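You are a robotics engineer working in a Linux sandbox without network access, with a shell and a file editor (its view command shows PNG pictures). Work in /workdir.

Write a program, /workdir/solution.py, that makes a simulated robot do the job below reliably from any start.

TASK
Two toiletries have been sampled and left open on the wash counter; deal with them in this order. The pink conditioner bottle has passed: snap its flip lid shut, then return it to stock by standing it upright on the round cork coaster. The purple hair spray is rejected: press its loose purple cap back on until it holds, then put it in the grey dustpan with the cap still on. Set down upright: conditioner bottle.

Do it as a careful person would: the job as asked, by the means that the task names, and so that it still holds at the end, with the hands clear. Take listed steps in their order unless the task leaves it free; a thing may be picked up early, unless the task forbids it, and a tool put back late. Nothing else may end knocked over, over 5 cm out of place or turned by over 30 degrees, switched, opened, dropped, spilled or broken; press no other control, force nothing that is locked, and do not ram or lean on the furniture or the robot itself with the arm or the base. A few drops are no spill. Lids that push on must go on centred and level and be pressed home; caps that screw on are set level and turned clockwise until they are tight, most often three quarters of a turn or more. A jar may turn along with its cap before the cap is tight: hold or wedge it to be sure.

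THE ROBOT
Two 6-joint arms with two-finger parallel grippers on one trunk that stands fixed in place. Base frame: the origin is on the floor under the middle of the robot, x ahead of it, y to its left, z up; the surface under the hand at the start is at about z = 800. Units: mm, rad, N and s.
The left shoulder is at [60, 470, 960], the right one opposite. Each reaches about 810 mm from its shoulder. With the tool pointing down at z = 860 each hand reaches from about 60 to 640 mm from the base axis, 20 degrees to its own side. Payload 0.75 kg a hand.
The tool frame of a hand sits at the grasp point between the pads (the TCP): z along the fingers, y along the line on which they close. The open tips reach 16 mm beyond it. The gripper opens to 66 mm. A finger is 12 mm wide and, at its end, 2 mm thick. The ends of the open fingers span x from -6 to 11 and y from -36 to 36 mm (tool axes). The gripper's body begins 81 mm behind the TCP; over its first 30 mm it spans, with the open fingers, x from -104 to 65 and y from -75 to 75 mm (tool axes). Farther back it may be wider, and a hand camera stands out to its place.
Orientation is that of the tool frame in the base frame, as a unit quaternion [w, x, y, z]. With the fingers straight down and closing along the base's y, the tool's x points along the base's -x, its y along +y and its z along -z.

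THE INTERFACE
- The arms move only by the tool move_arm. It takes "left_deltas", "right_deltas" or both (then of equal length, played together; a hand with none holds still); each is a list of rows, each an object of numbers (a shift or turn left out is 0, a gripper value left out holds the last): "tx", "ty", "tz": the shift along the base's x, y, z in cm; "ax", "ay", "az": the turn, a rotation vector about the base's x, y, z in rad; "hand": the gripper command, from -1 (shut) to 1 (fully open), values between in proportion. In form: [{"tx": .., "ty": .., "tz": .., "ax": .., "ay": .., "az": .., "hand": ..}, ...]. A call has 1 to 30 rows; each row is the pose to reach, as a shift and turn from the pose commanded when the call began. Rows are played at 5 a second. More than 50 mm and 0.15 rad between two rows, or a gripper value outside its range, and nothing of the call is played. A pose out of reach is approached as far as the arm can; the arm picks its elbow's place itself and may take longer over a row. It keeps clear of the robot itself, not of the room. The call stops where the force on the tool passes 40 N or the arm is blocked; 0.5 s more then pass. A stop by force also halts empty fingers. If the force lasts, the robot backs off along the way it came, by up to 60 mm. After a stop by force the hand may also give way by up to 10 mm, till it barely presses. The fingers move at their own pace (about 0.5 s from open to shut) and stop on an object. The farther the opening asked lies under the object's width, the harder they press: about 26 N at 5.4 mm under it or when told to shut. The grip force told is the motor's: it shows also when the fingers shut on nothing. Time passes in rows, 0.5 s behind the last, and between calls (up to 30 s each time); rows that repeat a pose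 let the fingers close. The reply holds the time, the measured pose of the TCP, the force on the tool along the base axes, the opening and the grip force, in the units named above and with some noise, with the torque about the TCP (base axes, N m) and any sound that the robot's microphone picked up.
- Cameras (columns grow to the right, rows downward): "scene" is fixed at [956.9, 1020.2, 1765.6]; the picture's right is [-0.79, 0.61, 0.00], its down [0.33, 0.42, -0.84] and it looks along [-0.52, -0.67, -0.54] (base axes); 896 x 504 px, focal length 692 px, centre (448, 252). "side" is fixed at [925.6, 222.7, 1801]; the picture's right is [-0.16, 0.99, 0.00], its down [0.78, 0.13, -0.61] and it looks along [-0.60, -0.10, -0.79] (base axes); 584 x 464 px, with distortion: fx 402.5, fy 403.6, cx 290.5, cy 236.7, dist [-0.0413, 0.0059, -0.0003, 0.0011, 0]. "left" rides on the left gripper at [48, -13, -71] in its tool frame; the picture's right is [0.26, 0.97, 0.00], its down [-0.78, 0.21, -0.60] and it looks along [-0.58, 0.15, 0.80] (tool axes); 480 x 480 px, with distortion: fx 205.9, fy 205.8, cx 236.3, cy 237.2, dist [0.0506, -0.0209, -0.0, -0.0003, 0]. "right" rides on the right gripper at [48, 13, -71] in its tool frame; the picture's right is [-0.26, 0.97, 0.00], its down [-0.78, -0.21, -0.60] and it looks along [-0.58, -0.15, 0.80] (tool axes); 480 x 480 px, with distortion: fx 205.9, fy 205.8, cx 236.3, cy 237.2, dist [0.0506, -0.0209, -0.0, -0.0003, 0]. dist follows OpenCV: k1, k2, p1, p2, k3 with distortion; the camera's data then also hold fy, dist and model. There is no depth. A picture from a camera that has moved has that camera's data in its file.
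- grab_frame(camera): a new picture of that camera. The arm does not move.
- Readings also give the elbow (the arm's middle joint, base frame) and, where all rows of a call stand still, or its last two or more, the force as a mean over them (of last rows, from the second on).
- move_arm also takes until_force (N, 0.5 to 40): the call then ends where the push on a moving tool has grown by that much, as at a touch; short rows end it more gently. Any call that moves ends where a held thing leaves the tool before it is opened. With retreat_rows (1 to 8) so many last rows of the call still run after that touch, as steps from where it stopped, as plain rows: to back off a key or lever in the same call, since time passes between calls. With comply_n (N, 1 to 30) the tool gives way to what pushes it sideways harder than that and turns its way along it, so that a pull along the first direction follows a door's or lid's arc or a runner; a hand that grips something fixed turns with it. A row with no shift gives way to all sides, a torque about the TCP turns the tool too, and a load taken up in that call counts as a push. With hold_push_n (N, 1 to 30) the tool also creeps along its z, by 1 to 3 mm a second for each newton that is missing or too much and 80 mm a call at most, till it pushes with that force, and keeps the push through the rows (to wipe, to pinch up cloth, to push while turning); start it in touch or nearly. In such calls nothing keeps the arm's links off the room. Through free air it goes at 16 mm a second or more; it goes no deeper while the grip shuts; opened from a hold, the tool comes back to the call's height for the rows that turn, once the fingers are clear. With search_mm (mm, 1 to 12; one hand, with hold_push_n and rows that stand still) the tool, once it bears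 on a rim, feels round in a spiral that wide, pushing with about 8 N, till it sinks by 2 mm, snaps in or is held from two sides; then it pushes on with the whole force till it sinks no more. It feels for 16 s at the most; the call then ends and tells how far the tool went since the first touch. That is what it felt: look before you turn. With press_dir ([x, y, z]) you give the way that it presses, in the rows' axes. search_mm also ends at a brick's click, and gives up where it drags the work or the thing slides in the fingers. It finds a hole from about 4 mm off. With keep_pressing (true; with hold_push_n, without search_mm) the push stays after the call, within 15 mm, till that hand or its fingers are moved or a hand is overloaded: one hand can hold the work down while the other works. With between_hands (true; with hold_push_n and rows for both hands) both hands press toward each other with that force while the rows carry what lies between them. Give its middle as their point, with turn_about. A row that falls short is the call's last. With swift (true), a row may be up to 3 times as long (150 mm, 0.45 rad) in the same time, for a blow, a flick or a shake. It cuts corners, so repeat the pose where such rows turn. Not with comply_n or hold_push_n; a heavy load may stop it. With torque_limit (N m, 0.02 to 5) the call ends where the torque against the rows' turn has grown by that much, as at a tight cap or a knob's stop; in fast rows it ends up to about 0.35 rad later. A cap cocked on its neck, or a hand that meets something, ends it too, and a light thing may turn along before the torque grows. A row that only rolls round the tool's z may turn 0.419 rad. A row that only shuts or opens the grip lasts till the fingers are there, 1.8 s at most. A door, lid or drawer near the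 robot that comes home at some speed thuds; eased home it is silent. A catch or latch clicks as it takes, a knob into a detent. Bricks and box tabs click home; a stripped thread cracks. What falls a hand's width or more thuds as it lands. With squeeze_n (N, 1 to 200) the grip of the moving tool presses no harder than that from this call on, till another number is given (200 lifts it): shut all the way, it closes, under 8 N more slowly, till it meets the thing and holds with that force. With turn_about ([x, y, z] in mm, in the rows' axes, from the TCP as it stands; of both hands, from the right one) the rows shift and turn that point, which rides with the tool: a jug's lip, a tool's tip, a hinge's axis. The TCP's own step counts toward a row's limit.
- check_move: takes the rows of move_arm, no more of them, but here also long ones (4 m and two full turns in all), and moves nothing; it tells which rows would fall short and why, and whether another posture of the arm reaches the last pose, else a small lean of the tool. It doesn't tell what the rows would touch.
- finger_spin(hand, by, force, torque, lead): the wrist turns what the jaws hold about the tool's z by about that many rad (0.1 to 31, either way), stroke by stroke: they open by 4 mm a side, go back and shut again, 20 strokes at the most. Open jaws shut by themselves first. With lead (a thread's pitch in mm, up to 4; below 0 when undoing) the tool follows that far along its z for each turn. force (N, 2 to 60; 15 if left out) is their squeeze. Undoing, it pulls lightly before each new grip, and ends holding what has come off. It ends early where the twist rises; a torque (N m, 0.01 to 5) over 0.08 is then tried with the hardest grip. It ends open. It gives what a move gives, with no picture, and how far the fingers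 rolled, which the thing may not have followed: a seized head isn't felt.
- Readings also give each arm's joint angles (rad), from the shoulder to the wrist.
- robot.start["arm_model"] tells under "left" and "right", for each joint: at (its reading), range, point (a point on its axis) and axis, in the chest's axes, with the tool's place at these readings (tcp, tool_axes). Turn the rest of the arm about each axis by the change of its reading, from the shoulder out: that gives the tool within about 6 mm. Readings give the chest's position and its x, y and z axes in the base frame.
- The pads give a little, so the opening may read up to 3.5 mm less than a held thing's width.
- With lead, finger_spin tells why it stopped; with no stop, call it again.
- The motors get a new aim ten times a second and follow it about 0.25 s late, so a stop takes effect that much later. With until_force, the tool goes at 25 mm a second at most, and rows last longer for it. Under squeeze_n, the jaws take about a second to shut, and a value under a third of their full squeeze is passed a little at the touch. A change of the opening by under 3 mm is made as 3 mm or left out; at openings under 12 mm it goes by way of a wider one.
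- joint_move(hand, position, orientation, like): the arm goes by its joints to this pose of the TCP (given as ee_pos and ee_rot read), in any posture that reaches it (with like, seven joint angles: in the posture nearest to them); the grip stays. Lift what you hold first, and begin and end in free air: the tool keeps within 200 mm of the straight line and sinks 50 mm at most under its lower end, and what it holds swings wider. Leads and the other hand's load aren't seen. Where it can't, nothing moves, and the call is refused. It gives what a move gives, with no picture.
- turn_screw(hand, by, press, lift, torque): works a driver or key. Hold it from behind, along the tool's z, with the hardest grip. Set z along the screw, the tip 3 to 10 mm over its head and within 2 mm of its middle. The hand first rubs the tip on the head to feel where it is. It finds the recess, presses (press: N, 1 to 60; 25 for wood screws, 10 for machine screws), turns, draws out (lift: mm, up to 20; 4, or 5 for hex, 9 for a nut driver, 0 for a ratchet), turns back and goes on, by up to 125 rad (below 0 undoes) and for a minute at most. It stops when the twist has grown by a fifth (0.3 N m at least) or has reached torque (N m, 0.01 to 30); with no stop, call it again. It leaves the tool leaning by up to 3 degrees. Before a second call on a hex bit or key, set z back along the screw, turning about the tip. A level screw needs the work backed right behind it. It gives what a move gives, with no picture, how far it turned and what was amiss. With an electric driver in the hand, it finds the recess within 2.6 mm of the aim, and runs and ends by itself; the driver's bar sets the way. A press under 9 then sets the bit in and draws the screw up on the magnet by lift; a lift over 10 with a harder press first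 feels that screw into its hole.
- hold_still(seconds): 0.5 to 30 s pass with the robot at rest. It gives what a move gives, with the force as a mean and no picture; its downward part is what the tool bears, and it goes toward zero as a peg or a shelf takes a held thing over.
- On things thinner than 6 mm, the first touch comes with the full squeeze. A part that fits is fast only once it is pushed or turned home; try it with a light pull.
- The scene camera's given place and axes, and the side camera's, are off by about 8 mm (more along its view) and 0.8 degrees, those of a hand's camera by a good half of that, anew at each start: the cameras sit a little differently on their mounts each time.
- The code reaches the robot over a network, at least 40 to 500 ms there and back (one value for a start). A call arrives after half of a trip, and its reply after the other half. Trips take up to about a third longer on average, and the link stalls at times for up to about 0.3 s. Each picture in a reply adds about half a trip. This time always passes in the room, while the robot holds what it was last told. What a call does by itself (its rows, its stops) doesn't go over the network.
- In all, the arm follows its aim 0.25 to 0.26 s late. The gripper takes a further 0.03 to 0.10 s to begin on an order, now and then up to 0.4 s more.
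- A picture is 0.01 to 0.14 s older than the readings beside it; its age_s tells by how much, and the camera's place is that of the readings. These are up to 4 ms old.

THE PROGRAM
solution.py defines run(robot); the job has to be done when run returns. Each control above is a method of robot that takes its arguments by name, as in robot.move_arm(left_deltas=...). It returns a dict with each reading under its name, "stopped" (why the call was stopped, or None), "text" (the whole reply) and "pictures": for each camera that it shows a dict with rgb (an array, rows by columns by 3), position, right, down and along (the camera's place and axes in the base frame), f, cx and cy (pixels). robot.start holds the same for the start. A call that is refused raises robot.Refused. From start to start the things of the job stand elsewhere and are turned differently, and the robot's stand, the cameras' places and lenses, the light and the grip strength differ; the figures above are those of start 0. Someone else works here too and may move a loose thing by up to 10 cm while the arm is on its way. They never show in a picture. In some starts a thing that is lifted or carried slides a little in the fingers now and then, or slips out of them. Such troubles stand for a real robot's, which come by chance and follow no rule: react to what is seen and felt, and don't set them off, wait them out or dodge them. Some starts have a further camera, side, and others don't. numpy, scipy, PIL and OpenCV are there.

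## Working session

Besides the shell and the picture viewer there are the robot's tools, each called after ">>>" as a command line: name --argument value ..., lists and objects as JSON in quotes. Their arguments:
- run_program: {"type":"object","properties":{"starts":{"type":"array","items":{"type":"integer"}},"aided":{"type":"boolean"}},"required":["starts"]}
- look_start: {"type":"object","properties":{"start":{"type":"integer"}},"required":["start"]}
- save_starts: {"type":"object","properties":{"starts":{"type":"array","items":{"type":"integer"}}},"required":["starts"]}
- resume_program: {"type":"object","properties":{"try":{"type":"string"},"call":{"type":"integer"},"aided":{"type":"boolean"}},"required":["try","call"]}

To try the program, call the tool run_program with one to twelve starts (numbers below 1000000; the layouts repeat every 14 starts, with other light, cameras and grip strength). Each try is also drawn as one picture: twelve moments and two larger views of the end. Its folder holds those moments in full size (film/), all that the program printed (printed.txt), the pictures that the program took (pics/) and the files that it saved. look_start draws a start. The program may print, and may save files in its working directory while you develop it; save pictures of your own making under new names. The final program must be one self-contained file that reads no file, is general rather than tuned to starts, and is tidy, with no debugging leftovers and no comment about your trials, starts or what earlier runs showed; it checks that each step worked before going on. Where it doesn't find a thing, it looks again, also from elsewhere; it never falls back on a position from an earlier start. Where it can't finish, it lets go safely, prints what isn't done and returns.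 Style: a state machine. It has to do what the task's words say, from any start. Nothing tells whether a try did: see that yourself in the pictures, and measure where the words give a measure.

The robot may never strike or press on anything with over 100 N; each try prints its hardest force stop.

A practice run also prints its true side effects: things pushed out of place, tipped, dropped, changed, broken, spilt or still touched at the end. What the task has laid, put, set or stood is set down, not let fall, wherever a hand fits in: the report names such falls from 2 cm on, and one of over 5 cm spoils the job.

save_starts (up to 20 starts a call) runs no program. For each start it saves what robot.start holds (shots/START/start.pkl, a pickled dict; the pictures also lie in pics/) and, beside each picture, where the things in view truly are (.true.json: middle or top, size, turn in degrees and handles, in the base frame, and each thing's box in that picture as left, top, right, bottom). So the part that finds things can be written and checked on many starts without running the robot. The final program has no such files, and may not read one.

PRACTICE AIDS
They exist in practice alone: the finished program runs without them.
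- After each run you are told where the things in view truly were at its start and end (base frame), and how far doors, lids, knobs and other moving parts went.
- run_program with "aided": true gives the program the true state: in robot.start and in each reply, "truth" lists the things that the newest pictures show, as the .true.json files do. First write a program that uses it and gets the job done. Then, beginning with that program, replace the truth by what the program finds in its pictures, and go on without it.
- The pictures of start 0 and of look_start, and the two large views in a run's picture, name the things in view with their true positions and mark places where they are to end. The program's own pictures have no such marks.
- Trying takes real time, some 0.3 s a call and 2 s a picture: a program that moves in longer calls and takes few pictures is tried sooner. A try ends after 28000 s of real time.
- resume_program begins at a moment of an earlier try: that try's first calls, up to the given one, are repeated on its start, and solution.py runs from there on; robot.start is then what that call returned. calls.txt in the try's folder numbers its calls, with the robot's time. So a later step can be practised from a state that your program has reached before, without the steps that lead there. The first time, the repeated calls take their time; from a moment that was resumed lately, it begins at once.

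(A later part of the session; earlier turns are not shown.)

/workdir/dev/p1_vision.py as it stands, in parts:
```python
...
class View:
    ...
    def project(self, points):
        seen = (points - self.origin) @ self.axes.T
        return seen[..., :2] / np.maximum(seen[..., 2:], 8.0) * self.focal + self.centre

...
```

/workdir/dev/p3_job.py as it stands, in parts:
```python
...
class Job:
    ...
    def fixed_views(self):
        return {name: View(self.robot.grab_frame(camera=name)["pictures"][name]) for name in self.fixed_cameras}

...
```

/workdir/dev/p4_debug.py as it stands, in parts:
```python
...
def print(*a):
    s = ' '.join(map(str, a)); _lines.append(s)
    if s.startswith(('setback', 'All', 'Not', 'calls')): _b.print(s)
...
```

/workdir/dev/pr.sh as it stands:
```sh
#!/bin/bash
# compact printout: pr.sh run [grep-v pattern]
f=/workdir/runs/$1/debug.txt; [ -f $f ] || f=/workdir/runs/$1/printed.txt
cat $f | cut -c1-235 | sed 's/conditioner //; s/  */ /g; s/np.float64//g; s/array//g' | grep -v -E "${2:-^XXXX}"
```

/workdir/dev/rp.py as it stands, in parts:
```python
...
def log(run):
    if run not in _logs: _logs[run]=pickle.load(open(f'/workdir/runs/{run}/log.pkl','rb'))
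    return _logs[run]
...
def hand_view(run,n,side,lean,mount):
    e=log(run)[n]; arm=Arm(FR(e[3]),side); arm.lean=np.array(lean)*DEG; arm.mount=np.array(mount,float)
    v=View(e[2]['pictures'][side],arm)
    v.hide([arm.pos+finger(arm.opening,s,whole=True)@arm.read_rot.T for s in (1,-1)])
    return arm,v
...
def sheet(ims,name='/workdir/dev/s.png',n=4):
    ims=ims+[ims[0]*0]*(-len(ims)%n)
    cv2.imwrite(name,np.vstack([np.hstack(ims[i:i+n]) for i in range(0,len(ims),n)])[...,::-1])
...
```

>>> run_program --starts '[4200,4201,4202,4203,4204,4205,4206,4207]' --aided true

```text
start 4200: the program ran to its end; ended at 113 s after 95 calls; force stops 0; side effects: hair spray/cap on the floor; picture: runs/024_start4200/film.png
truly, at the start (base frame, mm): conditioner bottle flip lid middle [565.0, 70.0, 1012.0], turned to 120.0 degrees (shut 0.0, open 150.0); conditioner bottle middle [530.0, 70.0, 897.0], turned -90.0 degrees; coaster middle [350.0, 120.0, 803.0], turned -90.0 degrees; hair spray can middle [437.0, -367.0, 877.0], turned -88.0 degrees; dustpan top [420.0, -70.0, 805.0], turned -90.0 degrees; lid middle [340.0, -280.0, 821.0], turned -90.0 degrees; dustpan middle [420.0, -32.0, 832.0], turned -90.0 degrees
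truly, at the end (base frame, mm): conditioner bottle flip lid middle [565.0, 70.0, 1012.0], turned to 120.0 degrees (shut 0.0, open 150.0); conditioner bottle middle [530.0, 70.0, 897.0], turned -90.0 degrees; coaster middle [350.0, 120.0, 803.0], turned -90.0 degrees; hair spray can middle [437.0, -367.0, 877.0], turned -88.0 degrees; dustpan top [420.0, -70.0, 805.0], turned -90.0 degrees; dustpan middle [420.0, -32.0, 832.0], turned -90.0 degrees
truly, parts that move: conditioner bottle flip lid turns from 0 (shut) to 150 (open) degrees: 120 at the start, 120 to 120 on the way, 120 at the end; top left vanity drawer slides from 0 (shut) to 465 (open) mm: 0 at the start, 0 to 0 on the way, 0 at the end
setback-test drop at [ 374.4 -276.5  958.1]
setback: the purple cap slipped out
setback: the purple cap is nowhere to be seen
setback: the purple cap is nowhere to be seen
setback: the purple cap is nowhere to be seen
setback: the purple cap is nowhere to be seen
Not done: cap the hair spray; put the hair spray in the dustpan
calls 95 clock 112.5 real 170

start 4201: the program ran to its end; ended at 164 s after 117 calls; force stops 0; side effects: none; picture: runs/024_start4201/film.png
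truly, at the start (base frame, mm): conditioner bottle flip lid middle [515.0, 70.0, 1012.0], turned to 120.0 degrees (shut 0.0, open 150.0); conditioner bottle middle [480.0, 70.0, 897.0], turned -90.0 degrees; coaster middle [300.0, 120.0, 803.0], turned -90.0 degrees; hair spray can middle [295.0, -378.0, 877.0], turned 127.0 degrees; dustpan top [370.0, -70.0, 805.0], turned -90.0 degrees; lid middle [290.0, -280.0, 821.0], turned -90.0 degrees; dustpan middle [370.0, -32.0, 832.0], turned -90.0 degrees
truly, at the end (base frame, mm): conditioner bottle flip lid middle [515.0, 70.0, 1012.0], turned to 120.0 degrees (shut 0.0, open 150.0); conditioner bottle middle [480.0, 70.0, 897.0], turned -90.0 degrees; coaster middle [300.0, 120.0, 803.0], turned -90.0 degrees; hair spray can middle [372.0, -68.0, 881.0], turned 148.0 degrees; dustpan top [370.0, -70.0, 805.0], turned -90.0 degrees; lid middle [372.0, -68.0, 948.0], turned -37.0 degrees; dustpan middle [370.0, -32.0, 832.0], turned -90.0 degrees
truly, parts that move: conditioner bottle flip lid turns from 0 (shut) to 150 (open) degrees: 120 at the start, 120 to 120 on the way, 120 at the end; top left vanity drawer slides from 0 (shut) to 465 (open) mm: 0 at the start, 0 to 0 on the way, 0 at the end
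setback-test drop at [ 277.5 -284.8  906.8]
setback: the purple cap slipped out
All done.
calls 117 clock 163.6 real 266

start 4202: the program ran to its end; ended at 149 s after 119 calls; force stops 0; side effects: none; picture: runs/024_start4202/film.png
truly, at the start (base frame, mm): conditioner bottle flip lid middle [565.0, 270.0, 1012.0], turned to 120.0 degrees (shut 0.0, open 150.0); conditioner bottle middle [530.0, 270.0, 897.0], turned -90.0 degrees; coaster middle [350.0, 320.0, 803.0], turned -90.0 degrees; hair spray can middle [442.0, -159.0, 877.0], turned 61.0 degrees; dustpan top [420.0, 130.0, 805.0], turned -90.0 degrees; lid middle [340.0, -80.0, 821.0], turned -90.0 degrees; dustpan middle [420.0, 168.0, 832.0], turned -90.0 degrees
truly, at the end (base frame, mm): conditioner bottle flip lid middle [565.0, 270.0, 1012.0], turned to 120.0 degrees (shut 0.0, open 150.0); conditioner bottle middle [530.0, 270.0, 897.0], turned -90.0 degrees; coaster middle [350.0, 320.0, 803.0], turned -90.0 degrees; hair spray can middle [419.0, 132.0, 881.0], turned 79.0 degrees; dustpan top [420.0, 130.0, 805.0], turned -90.0 degrees; lid middle [419.0, 133.0, 948.0], turned -60.0 degrees; dustpan middle [420.0, 168.0, 832.0], turned -90.0 degrees
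truly, parts that move: conditioner bottle flip lid turns from 0 (shut) to 150 (open) degrees: 120 at the start, 120 to 120 on the way, 120 at the end; top left vanity drawer slides from 0 (shut) to 465 (open) mm: 0 at the start, 0 to 0 on the way, 0 at the end
setback-test drop at [ 348.9 -111.8  961.4]
setback: the purple cap slipped out
All done.
calls 119 clock 148.5 real 234

start 4203: the program ran to its end; ended at 154 s after 102 calls; force stops 0; side effects: none; picture: runs/024_start4203/film.png
truly, at the start (base frame, mm): conditioner bottle flip lid middle [515.0, 70.0, 1012.0], turned to 120.0 degrees (shut 0.0, open 150.0); conditioner bottle middle [480.0, 70.0, 897.0], turned -90.0 degrees; coaster middle [300.0, 120.0, 803.0], turned -90.0 degrees; hair spray can middle [417.0, -340.0, 877.0], turned 152.0 degrees; dustpan top [370.0, -70.0, 805.0], turned -90.0 degrees; lid middle [290.0, -280.0, 821.0], turned -90.0 degrees; dustpan middle [370.0, -32.0, 832.0], turned -90.0 degrees
truly, at the end (base frame, mm): conditioner bottle flip lid middle [515.0, 70.0, 1012.0], turned to 120.0 degrees (shut 0.0, open 150.0); conditioner bottle middle [480.0, 70.0, 897.0], turned -90.0 degrees; coaster middle [300.0, 120.0, 803.0], turned -90.0 degrees; hair spray can middle [417.0, -340.0, 877.0], turned 152.0 degrees; dustpan top [370.0, -70.0, 805.0], turned -90.0 degrees; dustpan middle [370.0, -32.0, 832.0], turned -90.0 degrees; lid middle [330.0, -465.0, 824.0], turned -56.0 degrees
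truly, parts that move: conditioner bottle flip lid turns from 0 (shut) to 150 (open) degrees: 120 at the start, 120 to 120 on the way, 120 at the end; top left vanity drawer slides from 0 (shut) to 465 (open) mm: 0 at the start, 0 to 0 on the way, 0 at the end
setback-test drop at [ 392.7 -424.3 1017.6]
setback: the purple cap slipped out
setback: lost sight of the purple cap
setback: lost sight of the purple cap
setback: lost sight of the purple cap
setback: lost sight of the purple cap
Not done: cap the hair spray; put the hair spray in the dustpan
calls 102 clock 153.6 real 219

start 4204: the program ran to its end; ended at 108 s after 93 calls; force stops 0; side effects: hair spray/cap on the floor; picture: runs/024_start4204/film.png
truly, at the start (base frame, mm): conditioner bottle flip lid middle [565.0, 120.0, 1012.0], turned to 120.0 degrees (shut 0.0, open 150.0); conditioner bottle middle [530.0, 120.0, 897.0], turned -90.0 degrees; coaster middle [350.0, 170.0, 803.0], turned -90.0 degrees; hair spray can middle [418.0, -204.0, 877.0], turned -2.0 degrees; dustpan top [420.0, -20.0, 805.0], turned -90.0 degrees; lid middle [340.0, -230.0, 821.0], turned -90.0 degrees; dustpan middle [420.0, 18.0, 832.0], turned -90.0 degrees
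truly, at the end (base frame, mm): conditioner bottle flip lid middle [565.0, 120.0, 1012.0], turned to 120.0 degrees (shut 0.0, open 150.0); conditioner bottle middle [530.0, 120.0, 897.0], turned -90.0 degrees; coaster middle [350.0, 170.0, 803.0], turned -90.0 degrees; hair spray can middle [418.0, -204.0, 877.0], turned -2.0 degrees; dustpan top [420.0, -20.0, 805.0], turned -90.0 degrees; dustpan middle [420.0, 18.0, 832.0], turned -90.0 degrees
truly, parts that move: conditioner bottle flip lid turns from 0 (shut) to 150 (open) degrees: 120 at the start, 120 to 120 on the way, 120 at the end; top left vanity drawer slides from 0 (shut) to 465 (open) mm: 0 at the start, 0 to 0 on the way, 0 at the end
setback-test drop at [ 343.3 -185.1  917.7]
setback: the purple cap slipped out
setback: the purple cap is nowhere to be seen
setback: the purple cap is nowhere to be seen
setback: the purple cap is nowhere to be seen
setback: the purple cap is nowhere to be seen
Not done: cap the hair spray; put the hair spray in the dustpan
calls 93 clock 108.1 real 174

start 4205: the program ran to its end; ended at 144 s after 112 calls; force stops 0; side effects: none; picture: runs/024_start4205/film.png
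truly, at the start (base frame, mm): conditioner bottle flip lid middle [565.0, 70.0, 1012.0], turned to 120.0 degrees (shut 0.0, open 150.0); conditioner bottle middle [530.0, 70.0, 897.0], turned -90.0 degrees; coaster middle [350.0, 120.0, 803.0], turned -90.0 degrees; hair spray can middle [422.0, -358.0, 877.0], turned -20.0 degrees; dustpan top [420.0, -70.0, 805.0], turned -90.0 degrees; lid middle [340.0, -280.0, 821.0], turned -90.0 degrees; dustpan middle [420.0, -32.0, 832.0], turned -90.0 degrees
truly, at the end (base frame, mm): conditioner bottle flip lid middle [565.0, 70.0, 1012.0], turned to 120.0 degrees (shut 0.0, open 150.0); conditioner bottle middle [530.0, 70.0, 897.0], turned -90.0 degrees; coaster middle [350.0, 120.0, 803.0], turned -90.0 degrees; hair spray can middle [420.0, -64.0, 881.0], turned 20.0 degrees; dustpan top [420.0, -70.0, 805.0], turned -90.0 degrees; lid middle [420.0, -64.0, 948.0], turned 15.0 degrees; dustpan middle [420.0, -32.0, 832.0], turned -90.0 degrees
truly, parts that move: conditioner bottle flip lid turns from 0 (shut) to 150 (open) degrees: 120 at the start, 120 to 120 on the way, 120 at the end; top left vanity drawer slides from 0 (shut) to 465 (open) mm: 0 at the start, 0 to 0 on the way, 0 at the end
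setback-test drop at [ 360.1 -273.8  975.5]
setback: the purple cap slipped out
All done.
calls 112 clock 144.4 real 236

start 4206: the program ran to its end; ended at 109 s after 87 calls; force stops 0; side effects: none; picture: runs/024_start4206/film.png
truly, at the start (base frame, mm): conditioner bottle flip lid middle [515.0, 170.0, 1012.0], turned to 120.0 degrees (shut 0.0, open 150.0); conditioner bottle middle [480.0, 170.0, 897.0], turned -90.0 degrees; coaster middle [300.0, 220.0, 803.0], turned -90.0 degrees; hair spray can middle [410.0, -209.0, 877.0], turned 58.0 degrees; dustpan top [370.0, 30.0, 805.0], turned -90.0 degrees; lid middle [290.0, -180.0, 821.0], turned -90.0 degrees; dustpan middle [370.0, 68.0, 832.0], turned -90.0 degrees
truly, at the end (base frame, mm): conditioner bottle flip lid middle [515.0, 170.0, 1012.0], turned to 120.0 degrees (shut 0.0, open 150.0); conditioner bottle middle [480.0, 170.0, 897.0], turned -90.0 degrees; coaster middle [300.0, 220.0, 803.0], turned -90.0 degrees; hair spray can middle [410.0, -209.0, 877.0], turned 58.0 degrees; dustpan top [370.0, 30.0, 805.0], turned -90.0 degrees; dustpan middle [370.0, 68.0, 832.0], turned -90.0 degrees; lid middle [244.0, -287.0, 824.0], turned -25.0 degrees
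truly, parts that move: conditioner bottle flip lid turns from 0 (shut) to 150 (open) degrees: 120 at the start, 120 to 120 on the way, 120 at the end; top left vanity drawer slides from 0 (shut) to 465 (open) mm: 0 at the start, 0 to 0 on the way, 0 at the end
setback-test drop at [ 299.3 -168.4  911.7]
setback: the purple cap slipped out
setback: lost sight of the purple cap
setback: lost sight of the purple cap
setback: lost sight of the purple cap
setback: lost sight of the purple cap
Not done: cap the hair spray; put the hair spray in the dustpan
calls 87 clock 109.2 real 171

start 4207: the program ran to its end; ended at 131 s after 120 calls; force stops 0; side effects: none; picture: runs/024_start4207/film.png
truly, at the start (base frame, mm): conditioner bottle flip lid middle [515.0, 120.0, 1012.0], turned to 120.0 degrees (shut 0.0, open 150.0); conditioner bottle middle [480.0, 120.0, 897.0], turned -90.0 degrees; coaster middle [300.0, 170.0, 803.0], turned -90.0 degrees; hair spray can middle [369.0, -343.0, 877.0], turned -137.0 degrees; dustpan top [370.0, -20.0, 805.0], turned -90.0 degrees; lid middle [290.0, -230.0, 821.0], turned -90.0 degrees; dustpan middle [370.0, 18.0, 832.0], turned -90.0 degrees
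truly, at the end (base frame, mm): conditioner bottle flip lid middle [515.0, 120.0, 1012.0], turned to 120.0 degrees (shut 0.0, open 150.0); conditioner bottle middle [480.0, 120.0, 897.0], turned -90.0 degrees; coaster middle [300.0, 170.0, 803.0], turned -90.0 degrees; hair spray can middle [389.0, -13.0, 881.0], turned -103.0 degrees; dustpan top [370.0, -20.0, 805.0], turned -90.0 degrees; lid middle [389.0, -12.0, 948.0], turned -58.0 degrees; dustpan middle [370.0, 18.0, 832.0], turned -90.0 degrees
truly, parts that move: conditioner bottle flip lid turns from 0 (shut) to 150 (open) degrees: 120 at the start, 120 to 120 on the way, 120 at the end; top left vanity drawer slides from 0 (shut) to 465 (open) mm: 0 at the start, 0 to 0 on the way, 0 at the end
setback-test drop at [ 286.3 -243.   901.9]
setback: the purple cap slipped out
All done.
calls 120 clock 131.0 real 234
```

```bash
cd /workdir; dev/pr.sh 024_start4206 | cut -c1-220 | sed -n '/slipped out/,$p' | head -40; dev/pr.sh 024_start4203 | cut -c1-220 | sed -n '/slipped out/,$p' | head -30; cat dev/rp.py
```

```text
setback: the purple cap slipped out
 34 grip (8.0,) {} 8.1
 35 r move [-50.1 -15. 59.8] to [ 273.8 -159.5 1077.7] yaw 18 pitch 41 err [-0.3 0.7 -0.8] [-0.1 -0.2 0.3] F [2.6, 1.5, -8.6] op 8.1 t 43.6
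inspect_spray
 36 grip (66.0,) {} 65.8
 37 r move [ 3.7 -149.4 19.1] to [ 276.3 -309. 1098.6] yaw 37 pitch 14 err [ 2.7 -0. -1.4] [-0.4 0.4 -0.3] F [-3.8, -1.9, -8.5] op 65.8 t 47.7
 38 see hair spray [ 429.6 -197.2 804.1] yaw 0 lid 0.0 lean [-1.7 -3.5] fit 0.81 col 0.64 true [ 410. -209. 877.] err [19.6 11.8 4.1] tilt 0
 39 r move [ 5.8 198.5 0.8] to [ 282.1 -110.5 1099.4] yaw 59 pitch 15 err [ 0.1 0.7 -0.6] [ 0.1 0.2 -0.2] F [-8.2, -12.7, -9.5] op 65.8 t 50.3
 40 see dustpan [375.6 35.2 802. ] yaw 87 lid 0.0 lean [-2.7 -2.3] fit 0.86 col 0.95 true [370. 30. 805.] err [5.6 5.2 2. ] tilt None
 43 r move [-112.8 -229.3 2.8] to [ 169.3 -339.8 1102.2] yaw 50 pitch 15 err [ 0.5 -0.4 2.2] [ 0.1 -0.1 0.1] F [3.8, 7.0, 7.8] op 65.8 t 54.0
 45 r move [ 62.3 -27.1 -2. ] to [ 231.6 -366.9 1100.2] yaw 85 pitch 15 err [ 1.8 -2.5 0.2] [-0.3 0.1 -0.4] F [-7.6, -0.2, -9.7] op 65.8 t 56.8
 46 see purple cap [ 262.9 -278.9 803.8] yaw 0 lid 0.0 lean [-2.7 -2.3] fit 0.74 col 1.00 true [ 244. -287. 824.] err [18.9 8.1 1.3] tilt 90
take_cap
 48 r move [ 19.7 16.5 -185. ] to [ 251.3 -350.4 915.2] yaw 84 pitch 40 err [-3.4 -1.3 0.2] [-0.3 0.2 0.1] F [0.6, 0.9, 6.6] op 65.8 t 59.5
 49 LOST purple cap [ 266.3 -293.2 801.7] yaw 0 lid 0.0 lean [-3.9 -6.7] fit 0.52 col 0.96 true [ 244. -287. 824.] err [22.3 -6.2 -0.8] tilt 90
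setback: lost sight of the purple cap
inspect_spray
 50 r move [ 42.9 54.1 183.5] to [ 294.2 -296.3 1098.7] yaw 36 pitch 16 err [ 1.4 1.9 -1.3] [ 0.3 -0.6 0.3] F [-8.0, -6.2, -9.2] op 65.8 t 63.1
 51 see hair spray [ 412.9 -206.9 801.5] yaw 0 lid 0.0 lean [-3.4 -0.9] fit 0.81 col 0.71 true [ 410. -209. 877.] err [2.9 2.1 1.5] tilt 0
 52 r move [ -8.4 188.7 0.6] to [ 285.8 -107.6 1099.3] yaw 57 pitch 15 err [ 0.3 1.3 -0.7] [-0.2 -0.2 -0.5] F [-7.0, -13.4, -8.7] op 65.8 t 65.7
 53 see dustpan [373.5 33.8 800.2] yaw 87 lid 0.0 lean [-3.1 -2. ] fit 0.85 col 0.94 true [370. 30. 805.] err [3.5 3.8 0.2] tilt None
 54 r move [-101.9 -245.1 2.1] to [ 183.9 -352.7 1101.4] yaw 43 pitch 15 err [0.1 0.8 1.4] [-0.1 -0.1 0.3] F [5.7, 6.3, 6.9] op 65.8 t 68.8
 55 see purple cap [ 249.7 -276.9 800.8] yaw 0 lid 0.0 lean [-3.1 -2. ] fit 0.75 col 0.83 true [ 244. -287. 824.] err [ 5.7 10.1 -1.7] tilt 90
take_cap
 57 r move [ -7.8 81.8 -188.2] to [ 176.1 -270.9 913.2] yaw -5 pitch 40 err [-3.1 0.5 1.1] [-0.1 0.4 0.2] F [0.3, -8.0, 1.4] op 65.8 t 72.3
 58 LOST purple cap [ 224.8 -290.5 814.5] yaw 0 lid 0.0 lean [-4.1 -3.3] fit 0.39 col 0.29 true [ 244. -287. 824.] err [-19.2 -3.5 12. ] tilt 90
setback: lost sight of the purple cap
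inspect_spray
 59 r move [102.9 -38. 185.3] to [ 279. -308.9 1098.5] yaw 37 pitch 15 err [ 2.4 -0.4 -1.5] [ 0.4 -0.1 -0.2] F [-8.1, -2.9, -8.4] op 65.8 t 75.7
 60 see hair spray [ 416.3 -207.3 801. ] yaw 0 lid 0.0 lean [-3.5 -1.4] fit 0.81 col 0.71 true [ 410. -209. 877.] err [6.3 1.7 1. ] tilt 0
 61 r move [ 4.9 199.1 1.2] to [ 283.9 -109.8 1099.7] yaw 58 pitch 15 err [ 0.2 0.7 -0.3] [-0.1 0.2 -0. ] F [-7.8, -12.5, -9.5] op 65.8 t 78.3
 62 see dustpan [371.5 32.5 798.9] yaw 87 lid 0.0 lean [-3.3 -1.5] fit 0.86 col 0.94 true [370. 30. 805.] err [ 1.5 2.5 -1.1] tilt None
 63 r move [-105.5 -239.8 1.4] to [ 178.4 -349.6 1101.1] yaw 46 pitch 15 err [-0.7 -0.9 1.1] [-0.1 0.1 0.2] F [4.8, 7.0, 7.0] op 65.8 t 81.3
 68 r move [ 52.9 -17.3 -1.3] to [ 231.3 -366.9 1099.8] yaw 84 pitch 15 err [ 1.9 -1.8 -0.2] [-0.1 0. -0.4] F [-8.5, 0.9, -10.0] op 65.8 t 84.9
 69 see purple cap [ 259.7 -281.9 802.9] yaw 0 lid 0.0 lean [-3.3 -1.5] fit 0.73 col 1.00 true [ 244. -287. 824.] err [15.7 5.1 0.4] tilt 90
take_cap
 71 r move [ 42.1 15.5 -185.6] to [ 273.4 -351.4 914.2] yaw 104 pitch 40 err [-2.5 -0.7 0. ] [0.1 0.7 0.2] F [1.7, 0.4, 7.1] op 65.8 t 87.7
 72 LOST purple cap [ 261.9 -289.7 797.1] yaw 0 lid 0.0 lean [-3.1 -0.8] fit 0.39 col 0.46 true [ 244. -287. 824.] err [17.9 -2.7 -5.4] tilt 90
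setback: lost sight of the purple cap
inspect_spray
setback: the purple cap slipped out
 36 grip (8.0,) {} 7.9
 37 r move [-41.1 -26.2 63.3] to [ 366. -468.4 1082.3] yaw 29 pitch 39 err [ 1.9 -1.7 0.4] [-0.2 -0.5 -0.4] F [3.7, 0.0, -7.9] op 7.9 t 56.8
inspect_spray
 38 grip (66.0,) {} 66.0
 39 r move [-108.7 74.9 17.1] to [ 256.9 -394.4 1102.4] yaw 22 pitch 15 err [0.3 0.9 2.4] [ 0.4 -0.4 0.1] F [3.0, 0.4, -7.6] op 66.0 t 60.9
 40 see hair spray [ 412.7 -336.8 801.1] yaw 0 lid 0.0 lean [-4.8 -1.4] fit 0.83 col 0.84 true [ 417. -340. 877.] err [-4.3 3.2 1.1] tilt 0
 41 r move [ 6.1 190.5 -5.2] to [ 263. -203.9 1097.2] yaw 50 pitch 14 err [-2. 1. -2.8] [-1. 0.3 -0.4] F [-6.0, -7.9, -6.7] op 66.0 t 64.1
 42 see dustpan [369.3 -67.8 801.1] yaw 90 lid 0.0 lean [-3. -3.6] fit 0.74 col 0.96 true [370. -70. 805.] err [-0.7 2.2 1.1] tilt None
 45 r move [ -33.9 -257.4 4.7] to [ 229.1 -461.3 1101.9] yaw 4 pitch 15 err [-0.7 -0.3 1.9] [ 0.3 -0.5 0.1] F [8.8, 1.8, 7.2] op 66.0 t 69.2
 47 r move [ 20.5 -53.1 -2. ] to [ 249.6 -514.4 1099.9] yaw 37 pitch 15 err [ 0.6 -2.1 -0.1] [-0.1 -0.2 -0.3] F [-5.7, 4.6, -9.2] op 66.0 t 72.3
 48 see purple cap [ 361.5 -455.1 813.3] yaw 0 lid 0.0 lean [-3. -3.6] fit 0.80 col 1.00 true [ 330. -465. 824.] err [31.5 9.9 10.8] tilt 90
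take_cap
 50 r move [ 56.3 12.1 -176.3] to [ 305.9 -502.3 923.6] yaw 44 pitch 40 err [-3.8 0.8 -1. ] [-0.1 0.5 0.5] F [0.1, -0.8, 6.2] op 66.0 t 75.8
 51 see purple cap [ 347.9 -463.3 816. ] yaw 0 lid 0.0 lean [ 2.7 -0.6] fit 0.61 col 0.69 true [ 330. -465. 824.] err [17.9 1.7 13.5] tilt 90
 52 r move [ 19.1 19.2 -43.1] to [ 325. -483.1 880.5] yaw 43 pitch 40 err [ 0.6 2. -0.8] [ 0.4 -0.1 0.1] F [0.0, -2.3, 6.4] op 66.0 t 78.8
 53 LOST purple cap [ 341. -464.9 813.6] yaw 0 lid 0.0 lean [7.1 1.1] fit 0.45 col 0.93 true [ 330. -465. 824.] err [11. 0.1 11.1] tilt 90
setback: lost sight of the purple cap
 54 grip (66.0,) {} 66.0
 55 r move [-35.6 -38.3 61.7] to [ 289.3 -521.5 941.3] yaw 42 pitch 41 err [ 2.2 -2.7 0.8] [-0.4 -0.8 -0.3] F [3.3, -0.4, -10.0] op 66.0 t 83.5
inspect_spray
 56 r move [-34.5 126.6 158.4] to [ 254.8 -394.9 1099.7] yaw 22 pitch 15 err [ 1.2 2. -0.3] [0.3 0.1 0.2] F [-5.9, -2.8, -8.4] op 66.0 t 86.0
 57 see hair spray [ 414.9 -333.2 800. ] yaw 0 lid 0.0 lean [-3.6 -2.2] fit 0.81 col 0.84 true [ 417. -340. 877.] err [-2.1 6.8 0. ] tilt 0
 58 r move [ 9.9 192.8 -0.1] to [ 264.7 -202.1 1099.6] yaw 51 pitch 14 err [-0.9 0.5 -0.4] [-0.8 0.3 -0.7] F [-6.2, -8.5, -6.3] op 66.0 t 89.1
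 59 see dustpan [367.5 -67.6 802. ] yaw 90 lid 0.0 lean [-2.9 -3.5] fit 0.77 col 0.96 true [370. -70. 805.] err [-2.5 2.4 2. ] tilt None
 60 r move [ -34.3 -264.1 1.1] to [ 230.4 -466.2 1100.7] yaw 3 pitch 16 err [ 0.4 -0.2 0.7] [ 0.3 -0.5 0.4] F [9.1, 0.2, 6.1] op 66.0 t 92.9
 65 r move [ 18.6 -48.6 -0.2] to [ 249. -514.8 1100.5] yaw 37 pitch 15 err [ 0.1 -2.3 0.5] [-0.1 -0.1 -0.7] F [-5.6, 4.2, -9.6] op 66.0 t 98.0
 66 see purple cap [ 360.9 -454.6 813.3] yaw 0 lid 0.0 lean [-2.9 -3.5] fit 0.80 col 1.00 true [ 330. -465. 824.] err [30.9 10.4 10.8] tilt 90
take_cap
 68 r move [ 75.6 -2.1 -177.9] to [ 324.6 -516.9 922.6] yaw 64 pitch 40 err [-4.2 0.7 -2. ] [0.2 0.6 0.5] F [2.1, -1.4, 5.9] op 66.0 t 101.5
"""replay helper: views from a logged run"""
import sys,pickle,numpy as np,cv2,importlib.util
sys.path.insert(0,'/workdir'); sys.path.insert(0,'/workdir/dev')
src=open('/workdir/dev/p1_vision.py').read()+open('/workdir/dev/p2_motion.py').read()+open('/workdir/dev/p3_job.py').read()
import types
S=types.ModuleType('S'); sys.modules['S']=S; exec(compile(src,'S','exec'),S.__dict__)
globals().update({k:v for k,v in S.__dict__.items() if not k.startswith('__')})
np.set_printoptions(precision=1,suppress=True,linewidth=200)
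_logs={}
def log(run):
    if run not in _logs: _logs[run]=pickle.load(open(f'/workdir/runs/{run}/log.pkl','rb'))
    return _logs[run]
class FR:
    def __init__(s,r): s.start=r
def hand_view(run,n,side,lean,mount):
    e=log(run)[n]; arm=Arm(FR(e[3]),side); arm.lean=np.array(lean)*DEG; arm.mount=np.array(mount,float)
    v=View(e[2]['pictures'][side],arm)
    v.hide([arm.pos+finger(arm.opening,s,whole=True)@arm.read_rot.T for s in (1,-1)])
    return arm,v
def desc(th): return 'None' if th is None else '%s %s yaw %.0f lid %.1f lean %s fit %.2f col %.2f'%(th.kind.name[:8],th.foot,th.yaw/DEG,th.lid/DEG,th.lean/DEG,th.fit,th.colour)
def overlay(view,ths,label='',size=480,g=.6):
    im=np.ascontiguousarray(np.uint8(255*(np.clip(view.rgb,0,255)/255.)**g))
    for th,c in zip(ths,[(0,255,0),(0,255,255),(255,255,0)]):
        if th is not None:
            for part in view.parts(th): cv2.polylines(im,[cv2.convexHull(np.int32(view.project(part)*8))],True,c,1,cv2.LINE_AA,3)
    cv2.putText(im,label,(4,im.shape[0]-6),0,.7,(255,255,0),2)
    return cv2.resize(im,(size,size),interpolation=cv2.INTER_AREA) if im.shape[0]==im.shape[1] else im
def sheet(ims,name='/workdir/dev/s.png',n=4):
    ims=ims+[ims[0]*0]*(-len(ims)%n)
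    cv2.imwrite(name,np.vstack([np.hstack(ims[i:i+n]) for i in range(0,len(ims),n)])[...,::-1])
KINDS={'conditioner bottle':BOTTLE,'purple cap':CAP,'hair spray':CAN,'hair spray+cap':CAPPED_CAN,'coaster':COASTER,'dustpan':DUSTPAN}
def mk(d): return None if d is None else Thing(KINDS[d['kind']],d['foot'].copy(),d['yaw'],d['lid'],d['lean'].copy(),d['fit'],d['colour'])
def all_cases(pat='*'):
    import glob
    return [c for f in sorted(glob.glob(f'/workdir/dev/cases/{pat}.pkl')) for c in pickle.load(open(f,'rb'))]
def case_view(c,lean=None):
    side=c['side']; arm=Arm(FR(c['reading']),side); arm.lean=c['lean'] if lean is None else lean; arm.mount=c['mount']
    v=View(c['picture'],arm)
    v.hide([arm.pos+finger(arm.opening,s,whole=True)@arm.read_rot.T for s in (1,-1)])
    if c['held']: v.hide(v.parts(mk(c['held'])))
    return arm,v
```

View /workdir/runs/024_start4206/seen0.jpg

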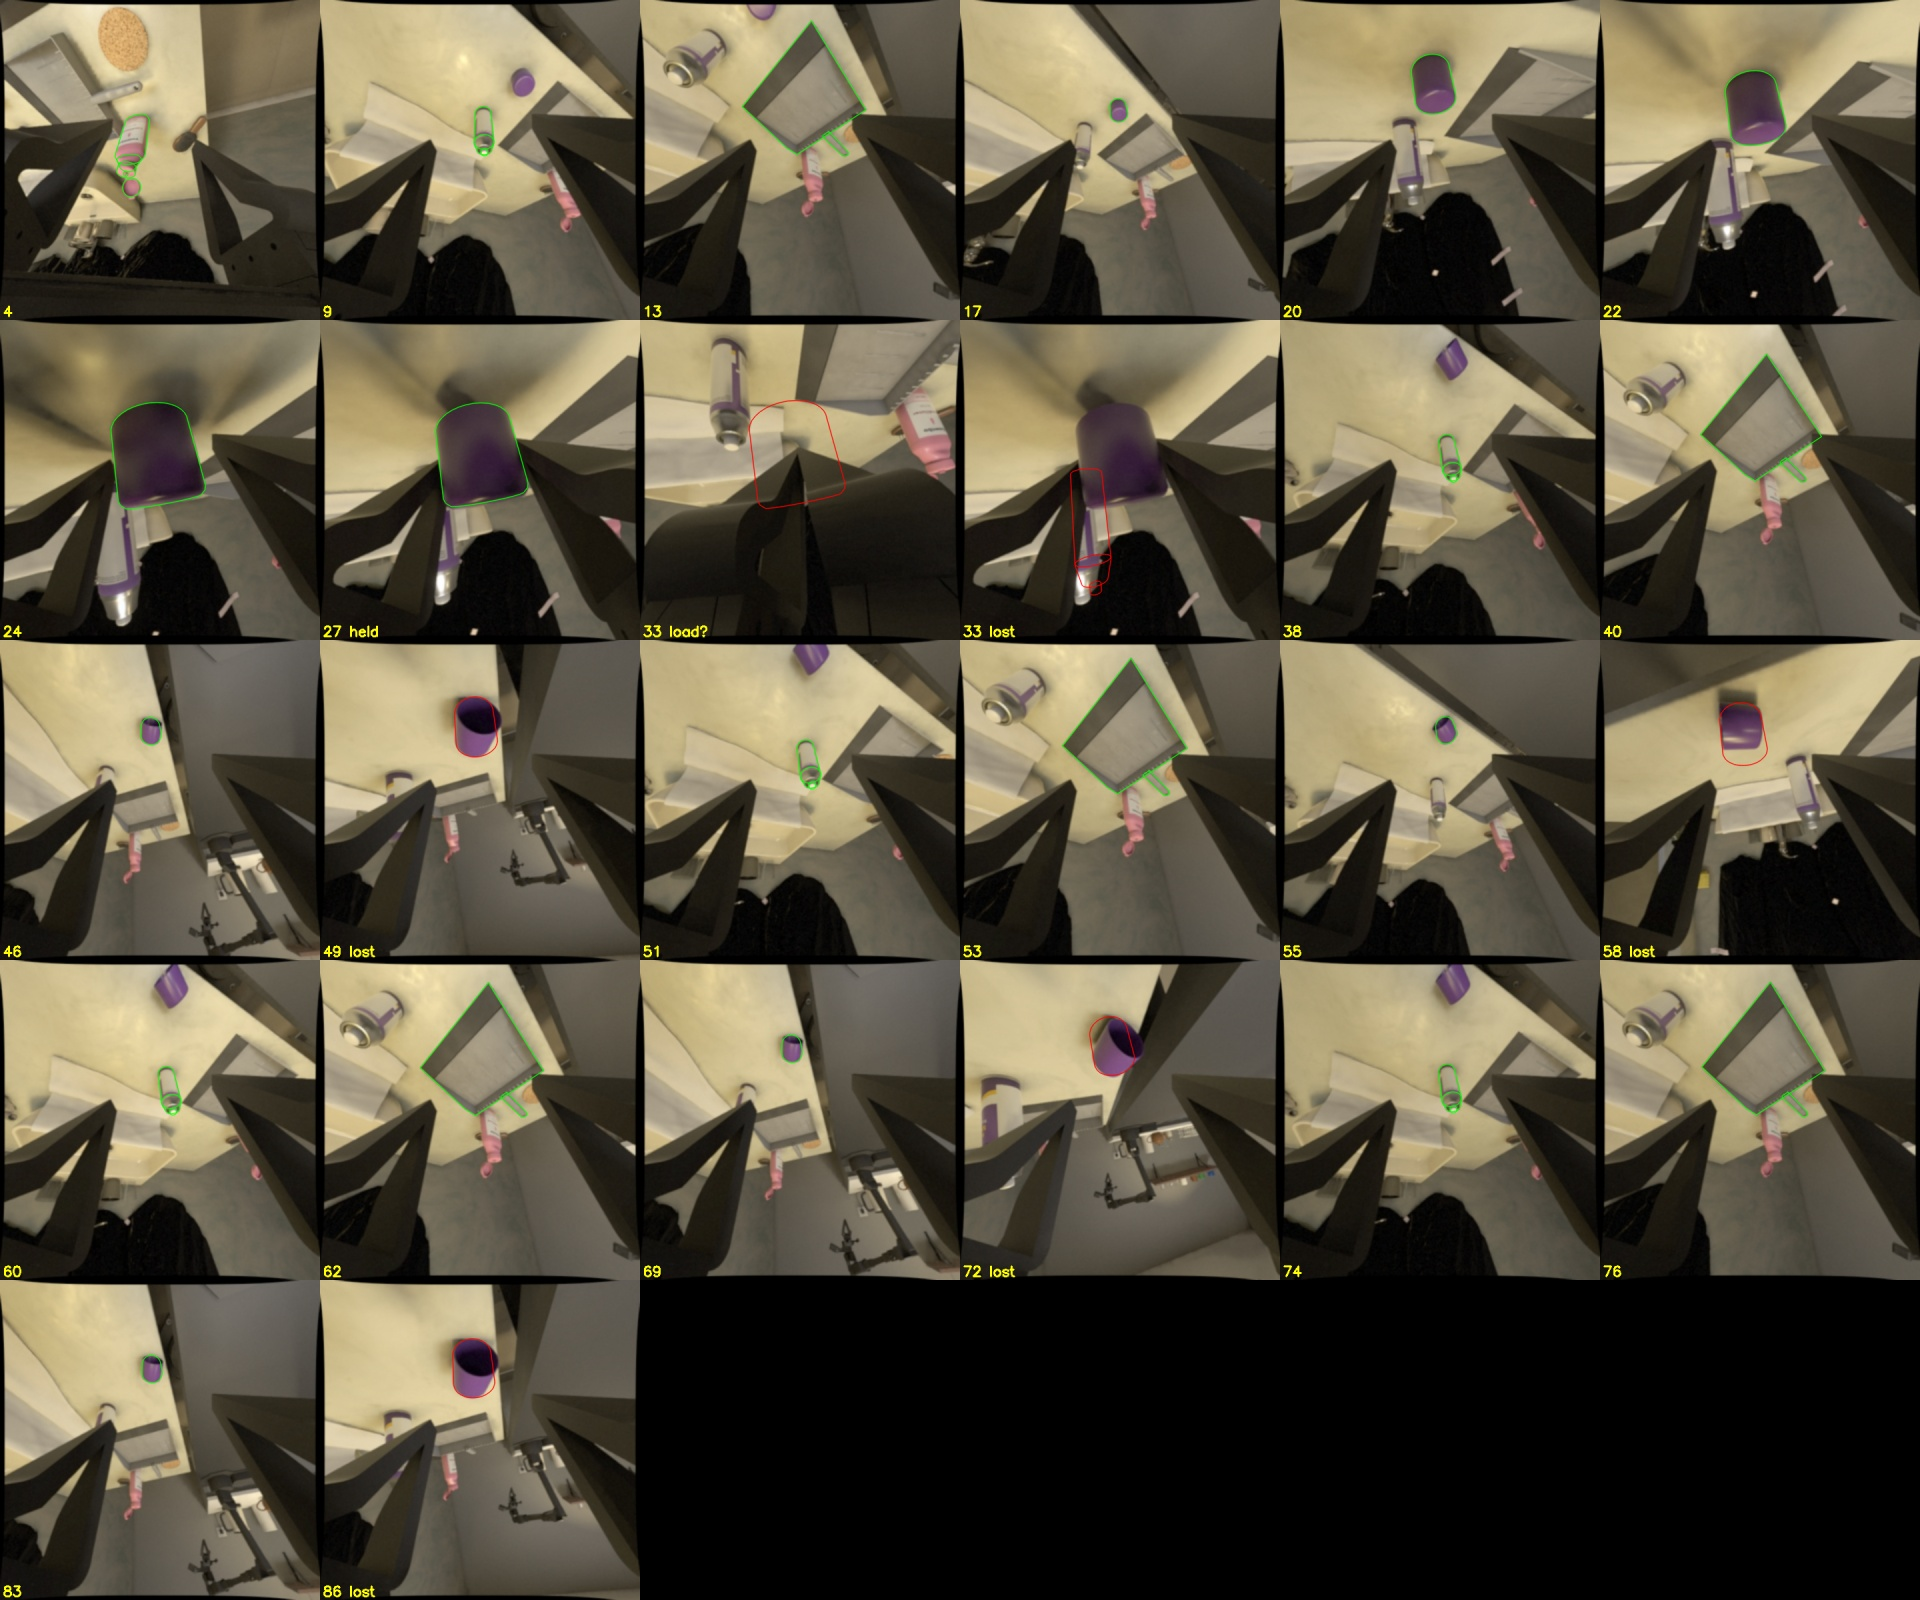

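```bash
cd /workdir/dev; cat > t45.py <<'EOF'
from rp import *
ims=[]
for run in ('024_start4203','024_start4206'):
    L=log(run)
    for i,e in enumerate(L):
        if e[0]=='grab_frame' and e[1]['camera']=='right' and i>38:
            t=[t for t in e[2].get('truth',[]) if t['name']=='lid']
            if not t: continue
            arm,v=hand_view(run,i,'right',[0,0],[0,0,0])
            c=np.array(t[0]['centre']); d=np.linalg.norm(c-v.origin)
            if d>400: continue
            u=v.project(c[None])[0]; r=int(206*55/d)
            im=np.uint8(np.clip(cv2.getRectSubPix(v.rgb,(2*r,2*r),tuple(map(float,u))),0,255))
            im=cv2.resize(im,(160,160),interpolation=cv2.INTER_CUBIC); cv2.putText(im,'%d %.0f'%(i,d),(2,14),0,.45,(255,255,0),1); ims.append(im)
    print(t)
sheet(ims,n=9)
EOF
python3 t45.py
```

```text
[{'name': 'lid', 'centre': [330.0, -465.0, 824.0], 'size': [48.0, 48.0, 43.0], 'yaw': -56.0, 'tilt': 90, 'foot_top_z': [790.0, 857.0]}]
[{'name': 'lid', 'centre': [244.0, -287.0, 824.0], 'size': [48.0, 48.0, 43.0], 'yaw': -25.0, 'tilt': 90, 'foot_top_z': [795.0, 852.0]}]
```

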